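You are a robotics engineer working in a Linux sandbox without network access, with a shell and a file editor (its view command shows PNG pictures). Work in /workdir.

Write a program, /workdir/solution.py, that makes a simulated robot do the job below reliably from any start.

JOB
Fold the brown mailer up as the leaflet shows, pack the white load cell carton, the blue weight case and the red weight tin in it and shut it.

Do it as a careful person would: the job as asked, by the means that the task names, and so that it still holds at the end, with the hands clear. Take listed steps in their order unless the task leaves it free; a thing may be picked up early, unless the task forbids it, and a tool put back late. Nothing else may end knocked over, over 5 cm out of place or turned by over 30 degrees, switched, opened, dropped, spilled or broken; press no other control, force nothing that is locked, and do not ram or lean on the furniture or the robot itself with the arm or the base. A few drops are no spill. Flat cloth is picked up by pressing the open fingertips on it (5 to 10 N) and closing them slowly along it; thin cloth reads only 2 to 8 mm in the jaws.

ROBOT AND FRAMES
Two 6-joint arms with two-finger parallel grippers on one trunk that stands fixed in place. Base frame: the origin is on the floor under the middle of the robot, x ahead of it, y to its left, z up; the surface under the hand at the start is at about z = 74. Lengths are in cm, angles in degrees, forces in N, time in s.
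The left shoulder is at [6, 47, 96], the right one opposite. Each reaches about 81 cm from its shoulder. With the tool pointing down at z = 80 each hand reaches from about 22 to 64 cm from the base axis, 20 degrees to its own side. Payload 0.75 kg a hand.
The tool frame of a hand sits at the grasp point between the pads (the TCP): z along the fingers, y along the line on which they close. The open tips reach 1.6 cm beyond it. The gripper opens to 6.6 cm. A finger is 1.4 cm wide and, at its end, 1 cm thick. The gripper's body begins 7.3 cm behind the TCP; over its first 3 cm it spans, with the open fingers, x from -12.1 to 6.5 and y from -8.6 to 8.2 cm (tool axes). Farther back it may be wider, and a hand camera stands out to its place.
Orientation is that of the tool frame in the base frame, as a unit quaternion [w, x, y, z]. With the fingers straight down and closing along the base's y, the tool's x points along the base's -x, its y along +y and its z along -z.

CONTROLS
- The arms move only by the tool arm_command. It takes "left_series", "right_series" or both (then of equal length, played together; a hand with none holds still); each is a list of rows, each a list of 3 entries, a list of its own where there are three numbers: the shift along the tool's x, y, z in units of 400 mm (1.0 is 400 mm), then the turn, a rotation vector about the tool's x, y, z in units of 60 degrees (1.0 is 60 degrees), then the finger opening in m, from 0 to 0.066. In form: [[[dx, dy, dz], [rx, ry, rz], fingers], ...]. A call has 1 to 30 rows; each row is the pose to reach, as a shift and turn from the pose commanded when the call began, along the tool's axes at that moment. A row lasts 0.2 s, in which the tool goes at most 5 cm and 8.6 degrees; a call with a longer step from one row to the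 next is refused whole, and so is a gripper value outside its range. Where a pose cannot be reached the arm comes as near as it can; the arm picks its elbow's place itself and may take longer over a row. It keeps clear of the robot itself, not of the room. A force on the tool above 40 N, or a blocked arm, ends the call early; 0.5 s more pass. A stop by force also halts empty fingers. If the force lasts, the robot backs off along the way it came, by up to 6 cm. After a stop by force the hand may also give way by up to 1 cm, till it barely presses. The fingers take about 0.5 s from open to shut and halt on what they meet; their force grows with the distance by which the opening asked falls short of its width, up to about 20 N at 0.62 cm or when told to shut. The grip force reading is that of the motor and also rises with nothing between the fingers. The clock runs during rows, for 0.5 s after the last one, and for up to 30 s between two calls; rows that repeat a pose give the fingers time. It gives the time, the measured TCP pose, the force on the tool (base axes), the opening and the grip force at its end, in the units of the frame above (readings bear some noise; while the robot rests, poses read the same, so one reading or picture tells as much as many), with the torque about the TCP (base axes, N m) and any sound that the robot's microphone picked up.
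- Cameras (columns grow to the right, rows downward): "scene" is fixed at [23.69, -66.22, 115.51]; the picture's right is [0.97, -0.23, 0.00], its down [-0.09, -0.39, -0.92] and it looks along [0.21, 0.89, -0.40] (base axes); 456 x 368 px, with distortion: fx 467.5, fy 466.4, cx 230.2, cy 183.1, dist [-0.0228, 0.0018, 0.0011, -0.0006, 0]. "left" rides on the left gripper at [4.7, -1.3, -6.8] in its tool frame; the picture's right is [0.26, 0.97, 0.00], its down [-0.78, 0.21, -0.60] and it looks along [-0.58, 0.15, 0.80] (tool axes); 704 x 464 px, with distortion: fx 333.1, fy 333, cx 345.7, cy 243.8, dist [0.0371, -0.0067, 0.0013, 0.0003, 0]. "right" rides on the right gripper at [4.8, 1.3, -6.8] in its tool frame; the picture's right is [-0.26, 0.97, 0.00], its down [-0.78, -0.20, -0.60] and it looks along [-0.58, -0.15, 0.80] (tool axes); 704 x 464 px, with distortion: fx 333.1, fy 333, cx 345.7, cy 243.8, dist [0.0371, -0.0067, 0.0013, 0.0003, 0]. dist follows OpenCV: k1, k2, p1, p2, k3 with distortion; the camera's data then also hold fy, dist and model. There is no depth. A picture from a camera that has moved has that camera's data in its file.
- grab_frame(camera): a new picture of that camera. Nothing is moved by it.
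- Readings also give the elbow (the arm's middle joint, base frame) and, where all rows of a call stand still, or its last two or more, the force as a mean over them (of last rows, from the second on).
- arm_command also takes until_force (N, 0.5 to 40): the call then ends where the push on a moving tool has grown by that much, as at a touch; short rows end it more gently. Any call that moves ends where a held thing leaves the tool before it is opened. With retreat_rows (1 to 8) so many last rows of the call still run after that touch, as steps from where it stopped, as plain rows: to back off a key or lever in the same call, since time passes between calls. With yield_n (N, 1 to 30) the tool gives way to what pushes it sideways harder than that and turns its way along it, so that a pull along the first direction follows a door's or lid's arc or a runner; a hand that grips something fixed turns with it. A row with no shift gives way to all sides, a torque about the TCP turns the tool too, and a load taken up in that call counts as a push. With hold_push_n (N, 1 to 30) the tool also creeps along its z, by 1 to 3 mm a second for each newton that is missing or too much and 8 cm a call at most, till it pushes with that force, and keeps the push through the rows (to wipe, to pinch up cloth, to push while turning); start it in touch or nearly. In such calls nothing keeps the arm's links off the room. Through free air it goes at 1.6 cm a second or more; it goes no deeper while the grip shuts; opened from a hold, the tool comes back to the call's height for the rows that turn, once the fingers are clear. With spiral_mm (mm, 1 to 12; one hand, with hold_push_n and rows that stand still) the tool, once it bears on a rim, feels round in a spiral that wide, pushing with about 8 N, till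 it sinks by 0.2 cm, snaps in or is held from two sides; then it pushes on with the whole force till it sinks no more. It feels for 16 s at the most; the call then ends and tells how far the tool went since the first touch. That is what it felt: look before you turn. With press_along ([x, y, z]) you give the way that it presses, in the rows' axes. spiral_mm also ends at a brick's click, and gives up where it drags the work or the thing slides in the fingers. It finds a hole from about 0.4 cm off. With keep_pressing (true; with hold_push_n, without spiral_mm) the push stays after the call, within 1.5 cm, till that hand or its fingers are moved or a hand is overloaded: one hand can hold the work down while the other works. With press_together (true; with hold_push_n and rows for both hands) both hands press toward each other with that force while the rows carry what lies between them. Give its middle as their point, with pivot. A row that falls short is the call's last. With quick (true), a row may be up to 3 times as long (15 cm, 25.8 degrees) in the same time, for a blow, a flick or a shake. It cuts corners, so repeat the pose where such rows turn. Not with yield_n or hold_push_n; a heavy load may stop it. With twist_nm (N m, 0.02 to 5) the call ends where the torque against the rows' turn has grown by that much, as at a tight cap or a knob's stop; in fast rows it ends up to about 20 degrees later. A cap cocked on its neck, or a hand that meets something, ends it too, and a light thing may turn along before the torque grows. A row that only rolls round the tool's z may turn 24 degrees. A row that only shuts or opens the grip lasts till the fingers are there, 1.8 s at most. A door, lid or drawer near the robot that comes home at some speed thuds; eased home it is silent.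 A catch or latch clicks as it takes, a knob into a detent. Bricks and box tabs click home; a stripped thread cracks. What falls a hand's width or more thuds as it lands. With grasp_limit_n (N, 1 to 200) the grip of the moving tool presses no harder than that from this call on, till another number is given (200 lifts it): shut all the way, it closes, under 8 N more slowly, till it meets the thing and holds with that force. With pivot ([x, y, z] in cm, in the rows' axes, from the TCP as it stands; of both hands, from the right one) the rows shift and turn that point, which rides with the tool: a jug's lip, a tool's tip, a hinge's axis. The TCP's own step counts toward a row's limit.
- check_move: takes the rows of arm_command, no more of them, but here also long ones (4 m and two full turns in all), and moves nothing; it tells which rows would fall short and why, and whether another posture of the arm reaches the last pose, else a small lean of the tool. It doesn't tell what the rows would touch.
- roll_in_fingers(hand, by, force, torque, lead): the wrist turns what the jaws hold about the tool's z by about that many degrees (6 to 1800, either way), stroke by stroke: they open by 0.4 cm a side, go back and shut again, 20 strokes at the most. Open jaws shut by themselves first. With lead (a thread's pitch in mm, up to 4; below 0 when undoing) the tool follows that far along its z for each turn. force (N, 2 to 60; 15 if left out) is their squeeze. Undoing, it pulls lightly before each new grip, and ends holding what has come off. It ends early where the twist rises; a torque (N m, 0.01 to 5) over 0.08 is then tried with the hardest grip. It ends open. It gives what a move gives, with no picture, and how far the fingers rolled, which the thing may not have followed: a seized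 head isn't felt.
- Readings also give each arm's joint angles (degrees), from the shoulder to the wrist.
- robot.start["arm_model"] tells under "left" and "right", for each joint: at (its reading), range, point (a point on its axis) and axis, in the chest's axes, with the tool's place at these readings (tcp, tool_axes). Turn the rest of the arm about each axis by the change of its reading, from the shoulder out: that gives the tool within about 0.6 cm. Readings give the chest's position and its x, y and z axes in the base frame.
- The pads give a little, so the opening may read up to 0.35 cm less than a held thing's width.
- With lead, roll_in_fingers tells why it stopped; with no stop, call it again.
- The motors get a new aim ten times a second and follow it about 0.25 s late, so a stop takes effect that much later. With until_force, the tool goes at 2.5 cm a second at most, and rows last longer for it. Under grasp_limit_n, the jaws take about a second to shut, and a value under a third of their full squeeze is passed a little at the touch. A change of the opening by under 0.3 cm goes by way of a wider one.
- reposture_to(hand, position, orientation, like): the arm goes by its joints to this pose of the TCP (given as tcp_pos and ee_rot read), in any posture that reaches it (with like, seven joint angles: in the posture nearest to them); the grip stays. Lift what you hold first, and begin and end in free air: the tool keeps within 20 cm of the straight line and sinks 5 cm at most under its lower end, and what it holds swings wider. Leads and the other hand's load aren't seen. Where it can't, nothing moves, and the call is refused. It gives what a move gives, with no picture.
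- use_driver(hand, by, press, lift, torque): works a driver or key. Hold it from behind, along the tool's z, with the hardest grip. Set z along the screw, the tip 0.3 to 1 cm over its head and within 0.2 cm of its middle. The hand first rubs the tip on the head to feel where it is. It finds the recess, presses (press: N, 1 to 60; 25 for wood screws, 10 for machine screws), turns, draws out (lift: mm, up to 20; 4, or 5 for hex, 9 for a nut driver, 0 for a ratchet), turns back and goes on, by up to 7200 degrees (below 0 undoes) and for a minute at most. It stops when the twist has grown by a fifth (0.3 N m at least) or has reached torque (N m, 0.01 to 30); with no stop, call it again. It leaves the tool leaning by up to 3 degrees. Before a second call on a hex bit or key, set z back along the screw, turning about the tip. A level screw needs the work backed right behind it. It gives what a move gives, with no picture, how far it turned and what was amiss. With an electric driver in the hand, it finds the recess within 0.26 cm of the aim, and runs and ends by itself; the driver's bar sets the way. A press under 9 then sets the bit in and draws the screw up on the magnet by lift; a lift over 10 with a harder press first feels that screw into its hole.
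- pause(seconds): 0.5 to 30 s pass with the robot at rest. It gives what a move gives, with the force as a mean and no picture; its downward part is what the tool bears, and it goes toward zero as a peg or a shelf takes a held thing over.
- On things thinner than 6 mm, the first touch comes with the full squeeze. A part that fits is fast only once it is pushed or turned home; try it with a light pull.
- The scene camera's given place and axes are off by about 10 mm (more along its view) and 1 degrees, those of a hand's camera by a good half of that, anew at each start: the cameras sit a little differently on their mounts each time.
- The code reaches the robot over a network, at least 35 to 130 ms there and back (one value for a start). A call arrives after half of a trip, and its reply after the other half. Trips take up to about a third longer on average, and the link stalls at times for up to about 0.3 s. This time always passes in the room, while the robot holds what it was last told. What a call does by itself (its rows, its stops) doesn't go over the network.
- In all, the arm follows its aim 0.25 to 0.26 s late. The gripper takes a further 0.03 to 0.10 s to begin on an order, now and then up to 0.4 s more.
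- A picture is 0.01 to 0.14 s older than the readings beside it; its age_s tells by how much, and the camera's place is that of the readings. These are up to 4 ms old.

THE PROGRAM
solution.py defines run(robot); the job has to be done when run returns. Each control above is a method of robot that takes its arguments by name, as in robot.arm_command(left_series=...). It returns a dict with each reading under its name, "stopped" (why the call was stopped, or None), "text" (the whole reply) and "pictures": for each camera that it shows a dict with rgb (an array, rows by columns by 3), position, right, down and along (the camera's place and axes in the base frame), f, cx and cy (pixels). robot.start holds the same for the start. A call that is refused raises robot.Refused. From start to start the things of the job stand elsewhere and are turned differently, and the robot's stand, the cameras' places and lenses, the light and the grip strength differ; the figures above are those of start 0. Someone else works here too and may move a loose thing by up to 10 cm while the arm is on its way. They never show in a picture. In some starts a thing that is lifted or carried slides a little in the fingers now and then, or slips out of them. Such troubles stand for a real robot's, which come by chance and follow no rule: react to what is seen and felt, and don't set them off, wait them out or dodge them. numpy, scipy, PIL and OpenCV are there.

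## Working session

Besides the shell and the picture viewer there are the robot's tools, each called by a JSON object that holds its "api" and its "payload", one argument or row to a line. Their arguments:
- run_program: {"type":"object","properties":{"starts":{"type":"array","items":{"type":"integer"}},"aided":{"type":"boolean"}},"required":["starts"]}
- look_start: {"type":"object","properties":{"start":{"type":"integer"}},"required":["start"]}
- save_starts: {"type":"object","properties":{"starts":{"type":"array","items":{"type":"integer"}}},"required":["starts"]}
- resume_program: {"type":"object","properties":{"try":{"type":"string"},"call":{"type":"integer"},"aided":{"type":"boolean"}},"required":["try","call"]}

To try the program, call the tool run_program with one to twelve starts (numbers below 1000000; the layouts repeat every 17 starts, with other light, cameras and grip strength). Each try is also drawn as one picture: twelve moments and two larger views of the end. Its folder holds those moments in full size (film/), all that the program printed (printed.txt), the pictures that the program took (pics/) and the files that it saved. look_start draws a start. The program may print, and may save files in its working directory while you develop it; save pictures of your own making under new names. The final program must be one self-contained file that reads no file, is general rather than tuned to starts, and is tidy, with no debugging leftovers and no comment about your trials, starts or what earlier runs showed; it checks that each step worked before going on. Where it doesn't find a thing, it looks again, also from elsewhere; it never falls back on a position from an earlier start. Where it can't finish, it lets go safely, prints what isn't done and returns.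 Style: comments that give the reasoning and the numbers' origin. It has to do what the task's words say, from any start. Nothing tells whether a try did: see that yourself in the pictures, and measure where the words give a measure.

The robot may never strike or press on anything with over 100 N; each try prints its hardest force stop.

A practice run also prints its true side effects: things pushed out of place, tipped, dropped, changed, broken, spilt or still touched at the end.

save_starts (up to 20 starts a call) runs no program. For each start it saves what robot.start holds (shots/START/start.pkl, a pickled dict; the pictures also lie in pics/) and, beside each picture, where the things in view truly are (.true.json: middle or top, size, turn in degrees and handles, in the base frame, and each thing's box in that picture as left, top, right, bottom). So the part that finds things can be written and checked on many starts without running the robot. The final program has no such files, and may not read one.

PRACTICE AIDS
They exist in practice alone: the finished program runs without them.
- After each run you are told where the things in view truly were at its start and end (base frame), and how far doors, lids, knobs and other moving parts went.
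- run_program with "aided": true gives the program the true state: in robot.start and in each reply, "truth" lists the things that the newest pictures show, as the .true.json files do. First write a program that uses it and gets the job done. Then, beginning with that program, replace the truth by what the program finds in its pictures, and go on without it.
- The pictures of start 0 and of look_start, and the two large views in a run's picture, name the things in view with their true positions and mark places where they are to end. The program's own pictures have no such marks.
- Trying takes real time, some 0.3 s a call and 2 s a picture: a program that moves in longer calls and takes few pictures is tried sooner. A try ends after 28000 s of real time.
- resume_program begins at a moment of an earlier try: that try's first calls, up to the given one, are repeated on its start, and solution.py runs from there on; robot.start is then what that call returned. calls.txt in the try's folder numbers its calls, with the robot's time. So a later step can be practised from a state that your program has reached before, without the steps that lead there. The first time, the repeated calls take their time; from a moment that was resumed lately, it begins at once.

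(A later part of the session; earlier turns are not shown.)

```bash
cd /workdir; for r in 029 034 037; do echo "== $r"; cut -c1-170 runs/${r}_start4/printed.txt | head -48; done
```

```text
== 029
  70 40 f1.8 lag-0.0 l [15.2  9.8  9.1] e [0.5 0.3 0.5] F [11  0 -6] g 0.2 M [-0.  0.] 1 5 back=27 lid=7
  75 80 f3.0 lag-0.4 l [ 7.5  9.8 12.5] e [-0.4  0.3  0.3] F [ 9  2 -5] g 0.2 M [-0.1  0.1] 2 1 back=81 lid=-3
  80 120 f2.6 lag-0.0 l [ 1.9  9.8 11.9] e [-0.3  0.2  0.2] F [2 2 9] g 0.2 M [-0.2  0.1] 3 0 back=114 lid=-13
  85 155 f3.9 lag0.4 l [3.  9.9 9.1] e [0.1 0.3 0.4] F [ 0  5 16] g 0.2 M [-0.3  0.2] 3 0 back=146 lid~-13
  86 155 f4.4 lag0.2 l [2.9 9.9 8.9] e [-0.   0.3  0.3] F [ 2  4 15] g 0.2 M [-0.3  0.2] 3 0 back=148 lid~-13
 107 held    l [2.6 9.9 8.5] e [-0.3  0.3 -0.1] F [ 1  4 10] g 0.2 M [-0.3  0.2] 3 0 back=153 lid~-13
[41.9  7.8]
 118 free    l [12.2 15.3 11.4] e [ 0.2 -0.1 -0. ] F [ 8 -1 -5] g 3.0 M [0. 0.] 0 0 back=83 lid=-48
CKPT back 68
 124 hold    r [  2.1 -10.8   0.6] e [ 0.1 -0.8 -0.3] F [-4 -2 28] g 0.0 M [0. 0.] 0 0 
   catch z0 0.02 z 0.04 [-0.7   0.29]
 139 caught  l [-11.9  -5.7   0.1] e [ 0.2  0.3 -0.1] F [-6  0 -1] g 0.0 M [0. 0.] 0 1 front=1
 141 20 f1.5 lag0.6 l [-11.8  -5.7   1.2] e [ 0.2  0.3 -0.7] F [-3 -9 -6] g 0.0 M [0. 0.] 0 1 front=12
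 144 40 f3.4 lag-0.6 l [-10.5  -5.8   3.6] e [0.5 0.2 0.4] F [-8 -3  1] g 0.0 M [0.  0.1] 0 2 front=41
 146 60 f1.5 lag-0.3 l [-8.9 -6.   4.3] e [0.2 0.  0.3] F [-3 -5  0] g 0.0 M [0.  0.1] -1 1 front=60
 149 80 f2.4 lag-0.4 l [-7.1 -6.1  4.6] e [ 0.3 -0.1  0.5] F [-6  5  3] g 0.0 M [0.  0.1] -1 0 front=81
 151 100 f2.0 lag-0.2 l [-5.5 -6.1  4.5] e [ 0.3 -0.1  0.5] F [-6  4  4] g 0.0 M [0.  0.1] -1 0 front=99
 154 120 f2.3 lag-0.1 l [-4.  -6.1  4. ] e [ 0.4 -0.1  0.5] F [-4  2  6] g 0.0 M [0.  0.1] -1 0 front=119
 156 140 f3.0 lag0.1 l [-2.8 -6.2  3.1] e [ 0.4 -0.2  0.5] F [-4  5  8] g 0.0 M [0.  0.1] -1 0 front=137
 158 148 f4.4 lag0.4 l [-2.5 -6.2  2.8] e [ 0.3 -0.2  0.7] F [-5  4 11] g 0.0 M [0.  0.1] -1 0 front=141
 179 held    l [-2.4 -6.1  2.6] e [ 0.3 -0.2  0.5] F [-3  0 10] g 0.0 M [0.1 0.1] -1 0 front=144
 184 free    l [-8.9 -6.  10. ] e [-0.1  0.2 -0.2] F [ 1  0 -3] g 0.0 M [0. 0.] 0 0 front=86
CKPT front 97
   margin left (-6, 20, 12) [ -16.51    4.74  128.84  -40.02   43.81 -176.69] 31.412353899837278
 207 hold    r [-1.  -5.   0.4] e [-0.2 -0.5 -0.2] F [-6 -6 23] g 0.0 M [-0.1 -0.1] 0 0 
 218 55 f1.1 lag-0.0 l [-3.5 11.6  1.9] e [-0.  -0.1 -0. ] F [-6  2  2] g 0.0 M [-0. -0.] 0 0 Lfear=44 front=88
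 223 115 f1.2 lag-0.3 l [-2.3  7.8  2. ] e [-0.3 -0.1 -0. ] F [-5  5  2] g 0.0 M [0. 0.] 0 0 Lfear=117 front=88
 228 148 f0.9 lag-0.2 l [-3.   5.9  1.9] e [-0.2 -0.  -0.1] F [0 1 1] g 0.0 M [0. 0.] 0 0 Lfear=151 front=84
 248 held    l [-3.   5.9  1.9] e [-0.2 -0.1 -0.1] F [-1  1  1] g 0.0 M [0. 0.] 0 0 Lfear=152 front=84
 253 free    l [-2.9 12.6  9.9] e [-0.3  0.2 -0.1] F [ 1 -1 -4] g 0.0 M [-0.1 -0.1] 0 0 Lfear=91 front=81
 265 55 f-0.1 lag-0.2 l [ 3.7 11.3  2.1] e [ 0.1 -0.3  0.1] F [ 7 -2 -7] g 0.0 M [-0. -0.] 0 0 Lbear=53 back=89
 270 115 f-0.5 lag-0.1 l [2.1 7.7 2.2] e [-0.  -0.1 -0. ] F [-4  5  3] g 0.0 M [-0. -0.] 0 0 Lbear=109 back=89
 274 148 f-0.3 lag-0.0 l [2.8 5.5 2. ] e [-0.2 -0.4 -0.1] F [-4  3  2] g 0.0 M [-0. -0.] 0 0 Lbear=142 back=88
 295 held    l [2.9 5.4 1.9] e [-0.1 -0.5 -0.2] F [-1  2  1] g 0.0 M [ 0.1 -0. ] 0 0 Lbear=143 back=88
 300 free    l [ 2.1 11.9 10.2] e [-0.5 -0.6  0. ] F [ 5 -3 -4] g 0.0 M [ 0. -0.] 0 0 Lbear=86 back=80
CKPT earsL 133
== 034
 457 230 [91 72 67] 0.1 r [-0.1 -7.5  3.3] e [-0.1 -0.1 -0.4] F [-4 -3  4] g 3.3 M [0.1 0.1] 1 0 Rinner=60 Router=88 Rtop=84
 459 240 [91 76 73] 0.0 r [-0.2 -7.5  2.3] e [-0.2  0.1 -0.7] F [3 4 3] g 2.8 M [0.1 0.1] 1 0 Rinner=70 Router=88 Rtop=84
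 461 250 [91 81 78] -0.1 r [-0.2 -7.6  1.9] e [-0.2  0.2 -0.5] F [0 1 1] g 2.4 M [0.1 0.1] 1 0 Rinner=77 Router=89 Rtop=84
   !! ['stopped in row 5 (right hand): the held thing left the tool; the commanded pose is now the measured one']
 463 2.0 2.1 tab Y 7.18 z 0.33 r [-0.3 -8.   0.6] e [0. 0. 0.] F [11 14  0] g 2.1 M [0.2 0.1] 1 0 Rinner=94 Router=89 Rtop=76
   !! ['stopped in row 3 (right hand): the held thing left the tool; the commanded pose is now the measured one']
 464 1.6 0.0 tab Y 7.81 z 0.31 r [-0.1 -8.4  0.9] e [0. 0. 0.] F [-7 -8  1] g 1.6 M [ 0.1 -0. ] 1 0 Rinner=106 Router=90 Rtop=70
 466 1.3 2.0 tab Y 7.78 z 0.31 r [-0.1 -8.3  0.8] e [-0.1  0.1  0. ] F [-4 -4  2] g 1.4 M [ 0.1 -0. ] 1 0 Rinner=106 Router=90 Rtop=70
   !! ['stopped in row 4 (right hand): the held thing left the tool; the commanded pose is now the measured one']
 468 1.0 1.1 tab Y 8.22 z 0.24 r [-0.1 -8.4  0.5] e [0. 0. 0.] F [2 3 1] g 0.9 M [ 0.2 -0. ] 1 0 Rinner=107 Router=90 Rtop=74
 469 0.7 18.1 tab Y 8.22 z 0.24 r [-0.1 -8.4  0.5] e [-0.1  0.1 -0.3] F [10 10 -2] g 0.9 M [ 0.2 -0. ] 1 0 Rinner=107 Router=90 Rtop=73
 472 1.0 0.9 tab Y 8.16 z 0.25 r [-0.1 -8.4  0.5] e [-0.1  0.1 -0.3] F [-2 -2  0] g 1.0 M [ 0.2 -0. ] 1 0 Rinner=106 Router=90 Rtop=74
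 473 1.3 0.1 tab Y 8.10 z 0.25 r [-0.1 -8.5  0.3] e [-0.1 -0.2 -0.5] F [ -8 -10   2] g 1.3 M [ 0.2 -0. ] 1 0 Rinner=106 Router=90 Rtop=74
 475 1.6 0.1 tab Y 8.10 z 0.25 r [-0.1 -8.4  0.3] e [-0.1 -0.3 -0.5] F [ -8 -11   1] g 1.6 M [ 0.2 -0. ] 1 0 Rinner=106 Router=90 Rtop=74
 477 2.5 0.1 tab Y 8.10 z 0.25 r [ 0.  -8.3  0.4] e [ 0.  -0.6 -0.4] F [ -8 -10   2] g 2.5 M [ 0.2 -0.1] 1 0 Rinner=106 Router=90 Rtop=74
 480 free    r [-0.3 -7.7  8.7] e [-0.3  0.  -0.1] F [ 1  0 -3] g 3.0 M [0.2 0. ] 1 0 Lbear=85 back=83 Lwing~8 Lfear=70 lid~-48 Rinner=105 front=83 Router=90 Rfear=90 Rbe
CKPT sideR 225
== 037
   catch z0 -0.05 z -0.03 [-0.62  0.39]
 513 caught  l [-0.2 21.2  0.1] e [-0.2 -0.4  0. ] F [ 4  2 -4] g 0.0 M [ 0.3 -0.2] 1 0 Louter=1 Ltop=-0 Linner=-0
 518 30 [ 0 16 14] 0.0 l [ 0.1 20.5  2.5] e [ 0.1 -0.2  0.3] F [-2  8  5] g 0.0 M [0.1 0. ] 0 0 Louter=-0 Ltop=15 Linner=16
 521 50 [ 0 26 24] 0.0 l [ 0.1 17.4  2.3] e [ 0.1 -0.4  0.5] F [-6  8  5] g 0.0 M [0.2 0. ] -1 0 Louter=6 Ltop=25 Linner=19
 524 70 [20 26 24] 0.7 l [ 0.1 16.2  5.2] e [ 0.1 -0.3  0.7] F [ 0  4 -4] g 0.0 M [0.2 0.1] -1 0 Louter=32 Ltop=14 Linner=8
 527 100 [50 26 24] 1.7 l [-0.1 13.   7.7] e [-0.1 -0.2  0.3] F [ 1  2 -4] g 0.0 M [0.1 0. ] 0 0 Louter=58 Ltop=16 Linner=10
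 533 140 [90 26 24] 0.6 l [-0.1  9.4  7.7] e [-0.1  0.5 -0.2] F [-6  6  3] g 2.9 M [0.1 0. ] 0 0 Louter=91 Ltop=25 Linner=15
 538 180 [91 47 42] -1.3 l [0.1 8.3 6.4] e [ 0.1  0.5 -0.2] F [-6  6  3] g 3.6 M [0.1 0. ] 0 0 Louter=91 Ltop=75 Linner=14
 544 220 [91 67 62] -1.7 l [0.1 7.2 4.7] e [ 0.1 -0.2  0.2] F [2 0 7] g 3.2 M [0.1 0. ] 0 0 Louter=89 Ltop=90 Linner=33
   !! ['stopped in row 3 (left hand): the held thing left the tool; the commanded pose is now the measured one']
   !! ['stopped in row 3 (left hand): the held thing left the tool; the commanded pose is now the measured one']
 548 250 [91 81 78] -0.9 l [0.1 7.5 3.3] e [0. 0. 0.] F [-2  2  1] g 2.6 M [0.1 0. ] 0 0 Louter=88 Ltop=90 Linner=61
   !! ['stopped in row 3 (left hand): the held thing left the tool; the commanded pose is now the measured one']
 551 2.0 3.2 l [0.1 7.7 2.2] e [ 0.  -0.4  0.9] F [ 1 -4  7] g 2.1 M [ 0.1 -0. ] 0 0 Louter=89 Ltop=87 Linner=77
 552 1.5 13.4 l [0.1 7.7 2.2] e [ 0.1 -0.5  1.2] F [ 3 -4 15] g 1.7 M [ 0.1 -0. ] 0 0 Louter=90 Ltop=78 Linner=90
   !! ['stopped in row 3 (left hand): the held thing left the tool; the commanded pose is now the measured one']
   !! ['heard: click, click']
 555 1.0 0.7 l [-0.1  8.2  0.9] e [-0.2 -0.2  0. ] F [-2  1  3] g 1.1 M [ 0.1 -0. ] 0 0 Louter=90 Ltop=82 Linner=99
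 556 0.7 17.3 l [-0.2  8.2  1. ] e [-0.3 -0.2  0.1] F [ 4 -6  1] g 0.9 M [-0.  0.] 0 0 Louter=90 Ltop=82 Linner=98
 558 1.1 1.1 l [-0.3  8.3  0.9] e [-0.3 -0.1  0. ] F [ 5 -7 -4] g 1.2 M [-0.   0.1] 1 0 Louter=90 Ltop=82 Linner=98
 559 2.4 0.5 l [-0.4  8.8  1.1] e [-0.2  0.1 -0.1] F [ 5 -6 -5] g 2.4 M [-0.1 -0. ] 1 0 Louter=90 Ltop=82 Linner=98
 565 10      l [0.  8.6 6.1] e [0.  0.2 0. ] F [ 0  2 16] g 0.0 M [ 0.  -0.1] 1 0 Louter=90 Ltop=82 Linner=97
 567 18      l [0.  8.5 6.1] e [ 0.   0.1 -0. ] F [ 0  1 22] g 0.0 M [ 0.  -0.1] 1 0 Louter=90 Ltop=82 Linner=97
 568 free    l [0.  8.5 9. ] e [ 0.   0.1 -0.1] F [ 1  0 -4] g 0.0 M [ 0.  -0.1] 1 0 Lbear=89 Louter=90 Ltop=82 back~83 Linner=97 Lwing~8 Lfear=89 lid~-47 Rinner=100 fron
CKPT sideL 283
```

```bash
cd /workdir; ls; ls src dev; wc -l src/* dev/*.py
```

```text
dev
pics
runs
shots
solution.py
src
start0
dev:
b.sh
base.py
cal4.pkl
cal_004_start4.pkl
cal_045_start10.pkl
cal_045_start14.pkl
cal_045_start3.pkl
carve.py
clr.py
collect.py
core0.py
core1.py
exp1.py
exp2.py
exp_common.py
fing.py
fing2.py
fit4.pkl
flat0.py
geo.py
hooks.py
lag.py
lay.py
lid2.py
lid3.py
lidtest.py
mk.sh
mont.py
off.py
rect.py
steps.py
t1.py
t2.py
t3.py
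t4.py
t5.py
t6.py
t7.py
t8.py
t9.py
tmp.pkl
top.py
tv.py

src:
10_maths.py
20_arm.py
30_mailer.py
40_space.py
50_vision.py
55_table.py
60_job.py
   108 src/10_maths.py
   215 src/20_arm.py
   101 src/30_mailer.py
    96 src/40_space.py
   358 src/50_vision.py
    44 src/55_table.py
    36 src/60_job.py
    30 dev/base.py
    24 dev/carve.py
    61 dev/clr.py
    29 dev/collect.py
    80 dev/core0.py
   120 dev/core1.py
    35 dev/exp1.py
    71 dev/exp2.py
    37 dev/exp_common.py
    62 dev/fing.py
    40 dev/fing2.py
    58 dev/flat0.py
    24 dev/geo.py
    49 dev/hooks.py
    51 dev/lag.py
    30 dev/lay.py
    73 dev/lid2.py
    34 dev/lid3.py
    33 dev/lidtest.py
    13 dev/mont.py
     9 dev/off.py
    27 dev/rect.py
   244 dev/steps.py
    19 dev/t1.py
    37 dev/t2.py
    17 dev/t3.py
    17 dev/t4.py
    28 dev/t5.py
    16 dev/t6.py
    17 dev/t7.py
    11 dev/t8.py
     7 dev/t9.py
    17 dev/top.py
     6 dev/tv.py
  2384 total
```

```bash
cd /workdir; cat src/10_maths.py src/20_arm.py
```

```text
"""Fold the brown mailer, pack the carton, the case and the tin in it, and shut it.

The program keeps a model of the mailer (its place and the angle of each crease) and fits it to the hand
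cameras' pictures after every action. Each step is repeated until those pictures show that it worked.
Lengths are in cm, angles in degrees and forces in N. A pose is a 4 x 4 matrix, and a hand's pose is that
of its fingertips.
"""
import itertools
import math
from collections import namedtuple

import cv2
import numpy as np
from scipy import ndimage
from scipy.optimize import least_squares
from scipy.sparse.csgraph import dijkstra
from scipy.spatial import cKDTree
from scipy.spatial.distance import cdist
from scipy.spatial.transform import Rotation

HANDS = ('left', 'right')
SIDE = {'left': 1, 'right': -1}
OTHER = {'left': 'right', 'right': 'left'}
TABLE = 74.0
EX, EY, EZ = np.eye(3)


class Snag(Exception):
    """An action went otherwise than planned; the hands draw back and the step is tried again."""


class GiveUp(Exception):
    """The job cannot be finished."""


# ---------------------------------------------------------------------------------------------- geometry

def vec(*values):
    return np.array(values, float)


def unit(v):
    return v / np.maximum(np.linalg.norm(v, axis=-1, keepdims=True), 1e-9)


def cos_sin(angle):
    return math.cos(math.radians(angle)), math.sin(math.radians(angle))


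def turn(rotvec):
    """The rotation matrix of a rotation vector in degrees."""
    return cv2.Rodrigues(np.radians(np.asarray(rotvec, float)))[0]


def turn_of(R):
    return np.degrees(Rotation.from_matrix(R).as_rotvec())


def pose(p, R=np.eye(3)):
    T = np.eye(4)
    T[:3, :3], T[:3, 3] = R, p
    return T


def shift(x, y, z):
    return pose((x, y, z))


def flat_pose(x, y, heading):
    return pose((x, y, TABLE), turn(EZ * heading))


def twist(v):
    """A small correction: three angles, then three lengths."""
    return pose(v[3:], turn(v[:3]))


def inv(T):
    return pose(-T[:3, :3].T @ T[:3, 3], T[:3, :3].T)


def apply(T, points):
    return np.asarray(points, float) @ T[:3, :3].T + T[:3, 3]


def blend(A, B, s):
    return pose(A[:3, 3] + (B[:3, 3] - A[:3, 3]) * s, A[:3, :3] @ turn(turn_of(A[:3, :3].T @ B[:3, :3]) * s))


def gap(A, B):
    """The distance and the angle between two poses."""
    c = (np.trace(A[:3, :3].T @ B[:3, :3]) - 1) / 2
    return np.linalg.norm(A[:3, 3] - B[:3, 3]), math.degrees(math.acos(np.clip(c, -1, 1)))


def wrap(angle):
    return (angle + 180) % 360 - 180


def tool(yaw=0, lean=0, towards=0):
    """Fingers down and turned by yaw; then the hand leans so that its body goes towards that bearing."""
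    c, s = cos_sin(towards)
    return turn(vec(-s, c, 0) * lean) @ turn(EZ * yaw) @ np.diag([-1.0, 1.0, -1.0])


def steps(start, end, count):
    """count even steps from start (left out) to end."""
    return np.linspace(np.asarray(start, float), np.asarray(end, float), count + 1)[1:]


# ---------------------------------------------------------------------------------------------- the arms

# Link lengths and the upper arm's 11.3 degree crank are those of arm_model; the tips are 1.6 past the TCP.
TIP = 1.6
UPPER_ARM, FOREARM, HAND_LENGTH, CRANK = 30.58, 30.0, 19.97 + TIP, 11.3
# The joints' ranges, narrowed where the elbow or the wrist comes straight and the posture could flip.
JOINT_LOW = vec(-175, -104, 20, -175, 10, -175)
JOINT_HIGH = vec(175, 70, 178, 175, 126, 175)
JOINT_STIFFNESS = vec(43, 265, 227, 10, 37, 10)  # N m per radian
JOINT_SAG = vec(0, 0.16, 0.11, 0.5, 0.3, 0)  # degrees per N m of the arm's own weight
JOINT_PLAY = vec(0.09, 0.2, 0.42, 0.2, 0.2, 0.2)  # degrees that friction holds a joint back
# Where the cameras are said to ride on the hands, in the tips' frame; the true mounts are calibrated.
MOUNT = {'left': pose((4.74, -1.27, -8.36), turn((-31.14, -23.97, 72.4))),
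         'right': pose((4.74, 1.27, -8.36), turn((-25.67, -33.35, 100.79)))}

Links = namedtuple('Links', 'origins axes tip')
Row = namedtuple('Row', 'pose grip load', defaults=(None,))


def links(hand, q):
    """The joints' origins and axes and the tips' pose, for one set of joint angles or a stack of them."""
    a = np.radians(np.moveaxis(np.asarray(q, float), -1, 0))[..., None]
    out = np.cos(a[0]) * EX + np.sin(a[0]) * EY
    up = np.broadcast_to(EZ, out.shape)
    across = np.cross(up, out)
    rise = math.radians(90 - CRANK) - a[1]
    slope = rise + math.radians(CRANK) - a[2]
    fore = out * np.cos(slope) + up * np.sin(slope)
    shoulder = np.broadcast_to(vec(6, 47 * SIDE[hand], 96), out.shape)
    elbow = shoulder + UPPER_ARM * (out * np.cos(rise) + up * np.sin(rise))
    wrist = elbow + FOREARM * fore
    pitch = across * np.cos(a[3]) + np.cross(fore, across) * np.sin(a[3])
    z = fore * np.cos(a[4]) + np.cross(pitch, fore) * np.sin(a[4])
    y = pitch * np.cos(a[5]) + np.cross(z, pitch) * np.sin(a[5])
    tip = np.zeros(out.shape[:-1] + (4, 4))
    tip[..., :3, :] = np.stack([np.cross(y, z), y, z, wrist + HAND_LENGTH * z], -1)
    tip[..., 3, 3] = 1
    return Links(np.stack([shoulder, shoulder, elbow, wrist, wrist, wrist], -2),
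                 np.stack([up, across, across, fore, pitch, z], -2), tip)


def solve(hand, T):
    """The joint angles, elbow up and wrist bent, for one pose or a stack of them."""
    def angle(a, b, axis):
        return np.arctan2((np.cross(a, b) * axis).sum(-1), (a * b).sum(-1))

    z = T[..., :3, 2]
    d = T[..., :3, 3] - HAND_LENGTH * z - vec(6, 47 * SIDE[hand], 96)
    reach = np.linalg.norm(d, axis=-1)
    out = unit(d * vec(1, 1, 0))
    rise = np.arcsin(d[..., 2] / reach) + np.arccos(
        np.clip((UPPER_ARM ** 2 + reach ** 2 - FOREARM ** 2) / (2 * UPPER_ARM * reach), -1, 1))
    fore = unit(d - UPPER_ARM * (out * np.cos(rise)[..., None] + EZ * np.sin(rise)[..., None]))
    slope = np.arctan2(fore[..., 2], (fore * out).sum(-1))
    pitch = unit(np.cross(fore, z))
    q = np.stack([np.arctan2(d[..., 1], d[..., 0]), -rise, rise - slope, angle(np.cross(EZ, out), pitch, fore),
                  angle(fore, z, pitch), angle(pitch, T[..., :3, 1], z)], -1)
    return np.degrees(q) + vec(0, 90 - CRANK, CRANK, 0, 0, 0)


def joint_margin(q):
    return np.minimum(q - JOINT_LOW, JOINT_HIGH - q).min(-1)


def joint_torques(L, point, force):
    return (np.cross(point - L.origins, force) * L.axes).sum(-1) / 100


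class Arm:
    """One arm: what has been learnt about its errors, and where it was last sent."""

    def __init__(self, hand, reading):
        self.hand = hand
        self.offset, self.base = np.zeros(6), np.eye(4)  # how far the readings lie from the truth
        self.mount = MOUNT[hand]
        self.way = np.zeros(6)  # the side from which friction holds each joint back, -1 to 1
        self.bias = np.zeros(6)  # the part of the joints' lag that the model misses
        self.command, self.q, self.grip = reading, solve(hand, reading), 6.6

    def joints(self, T):
        """The joint readings at which the tips truly are at T."""
        return solve(self.hand, inv(self.base) @ T) - self.offset

    def place(self, q):
        return self.base @ links(self.hand, q + self.offset).tip

    @property
    def aim(self):
        return self.place(self.q)

    def lead(self, q, load=None):
        """The pose to command so that the soft joints come to rest at q while the tips exert load."""
        self.way = np.clip(self.way + (q - self.q) / 0.1, -1, 1)
        self.q = q
        L = links(self.hand, q)
        # The upper arm, the forearm and the hand weigh about 8 N each.
        centres = [(L.origins[1] + L.origins[2]) / 2, (L.origins[2] + L.origins[3]) / 2,
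                   apply(L.tip, (-1.5, 0, 9.5 - HAND_LENGTH))]
        weight = sum(joint_torques(L, centre, -8 * EZ) * (np.arange(6) < carriers)
                     for centre, carriers in zip(centres, (2, 3, 6)))
        play = JOINT_PLAY + vec(0, 0.09, 0, 0, 0, 0) * abs(weight)
        ahead = play * self.way - JOINT_SAG * weight - self.bias
        if load is not None:
            torque = joint_torques(L, L.tip[:3, 3], load[:3])
            if len(load) == 6:
                torque = torque + L.axes @ load[3:] / 100
            ahead = ahead + np.degrees(torque / JOINT_STIFFNESS)
        return links(self.hand, q + ahead).tip


class Hands:
    """Moves the two hands through true poses in the base frame."""

    def __init__(self, robot):
        self.robot, self.reply, self.heard = robot, robot.start, ''
        self.arm = {hand: Arm(hand, self.reading(hand)) for hand in HANDS}
        self.unsure = set(HANDS)  # hands whose commanded pose is known only roughly

    def reading(self, hand):
        w, x, y, z = self.reply[hand + '_ee_rot']
        return pose(self.reply[hand + '_tcp_pos'], Rotation.from_quat([x, y, z, w]).as_matrix()) @ shift(0, 0, TIP)

    def joints(self, hand):
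        return solve(hand, self.reading(hand))

    def tip(self, hand):
        return self.arm[hand].place(self.joints(hand))

    def aim(self, hand):
        return self.arm[hand].aim

    def width(self, hand):
        return self.reply[hand + '_gripper_width']

    def wait(self, seconds):
        self.reply = self.robot.pause(seconds=seconds)

    def anchor(self, hand):
        """Rows count from the commanded pose, which no reading gives; one absolute move makes it known."""
        arm = self.arm[hand]
        T = arm.lead(arm.q)
        x, y, z, w = Rotation.from_matrix(T[:3, :3]).as_quat()
        try:
            self.reply = self.robot.reposture_to(hand=hand, position=apply(T, (0, 0, -TIP)).tolist(),
                                                 orientation=[w, x, y, z], like=self.reply[hand + '_joint angles'])
        except self.robot.Refused:
            return
        arm.command = T
        self.unsure.discard(hand)

    def encode(self, hand, rows):
        """Rows of true poses as rows of arm_command."""
        arm, back, encoded = self.arm[hand], shift(0, 0, -TIP), []
        origin = inv(arm.command @ back)
        for row in rows:
            T = arm.lead(arm.joints(row.pose), row.load)
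            distance, angle = gap(arm.command @ back, T @ back)
            # A row may go 5 cm and 8.6 degrees; what is cut off here is made up in the next one.
            arm.command = blend(arm.command, T, 1 / max(1, distance / 4.7, angle / 8.4))
            arm.grip = float(np.clip(row.grip, 0, 6.6))
            step = origin @ arm.command @ back
            encoded.append([(step[:3, 3] / 40).tolist(), (turn_of(step[:3, :3]) / 60).tolist(),
                            min(arm.grip / 100, 0.066)])
        return encoded

    def play(self, series, free=False, **options):
        """Play rows for one hand or both. Returns False where something left the fingers on the way.

        In free air the joints' remaining lag is learnt at the end; in touch it would be the load's.
        """
        for hand, rows in series.items():
            if joint_margin(self.arm[hand].joints(np.array([row.pose for row in rows])))[1:].min(initial=0) < -4:
                raise Snag(f'the {hand} hand cannot reach that far')
        count = max(len(rows) for rows in series.values())
        for first in range(0, count, 30):
            span = range(first, min(count, first + 30))
            calls = {hand + '_series': self.encode(hand, [rows[min(k, len(rows) - 1)] for k in span])
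                     for hand, rows in series.items()}
            self.reply = self.robot.arm_command(**calls, **options)
            lines = self.reply['text'].split('\n')
            self.heard += ' '.join(line for line in lines if line.startswith('heard'))
            trouble = self.reply['stopped'] or next((line for line in lines if 'out of reach' in line), None)
            if trouble:
                # The command is now the pose measured at the stop, and the arm has since sagged below it.
                for hand in series:
                    arm = self.arm[hand]
                    arm.q, arm.way = self.joints(hand), np.zeros(6)
                    arm.command = arm.lead(arm.q)
                    self.unsure.add(hand)
                if 'left the tool' in trouble:
                    return False
                raise Snag(trouble)
        if free:
            for hand in series:
                self.arm[hand].bias += 0.6 * np.clip(self.joints(hand) - self.arm[hand].q, -1.5, 1.5)
        return True

    def line(self, hand, poses, grip=None, pace=2.0, rest=0, load=None):
        """Rows straight through the poses at pace cm a row, and rest more rows at the last one."""
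        grip = self.arm[hand].grip if grip is None else grip
        A, rows = self.aim(hand), []
        for B in poses:
            distance, angle = gap(A, B)
            count = max(1, math.ceil(max(distance / pace, angle / min(6.5, 5 * pace))))
            rows += [Row(blend(A, B, s), grip, load) for s in steps(0, 1, count)]
            A = B
        return rows + rows[-1:] * rest

    def move(self, hand, *poses, grip=None, pace=2.0, rest=0, load=None, free=False):
        return self.play({hand: self.line(hand, poses, grip, pace, rest, load)}, free)

    def jaws(self, hand, grip):
        return self.move(hand, self.aim(hand), grip=grip, rest=3)
```

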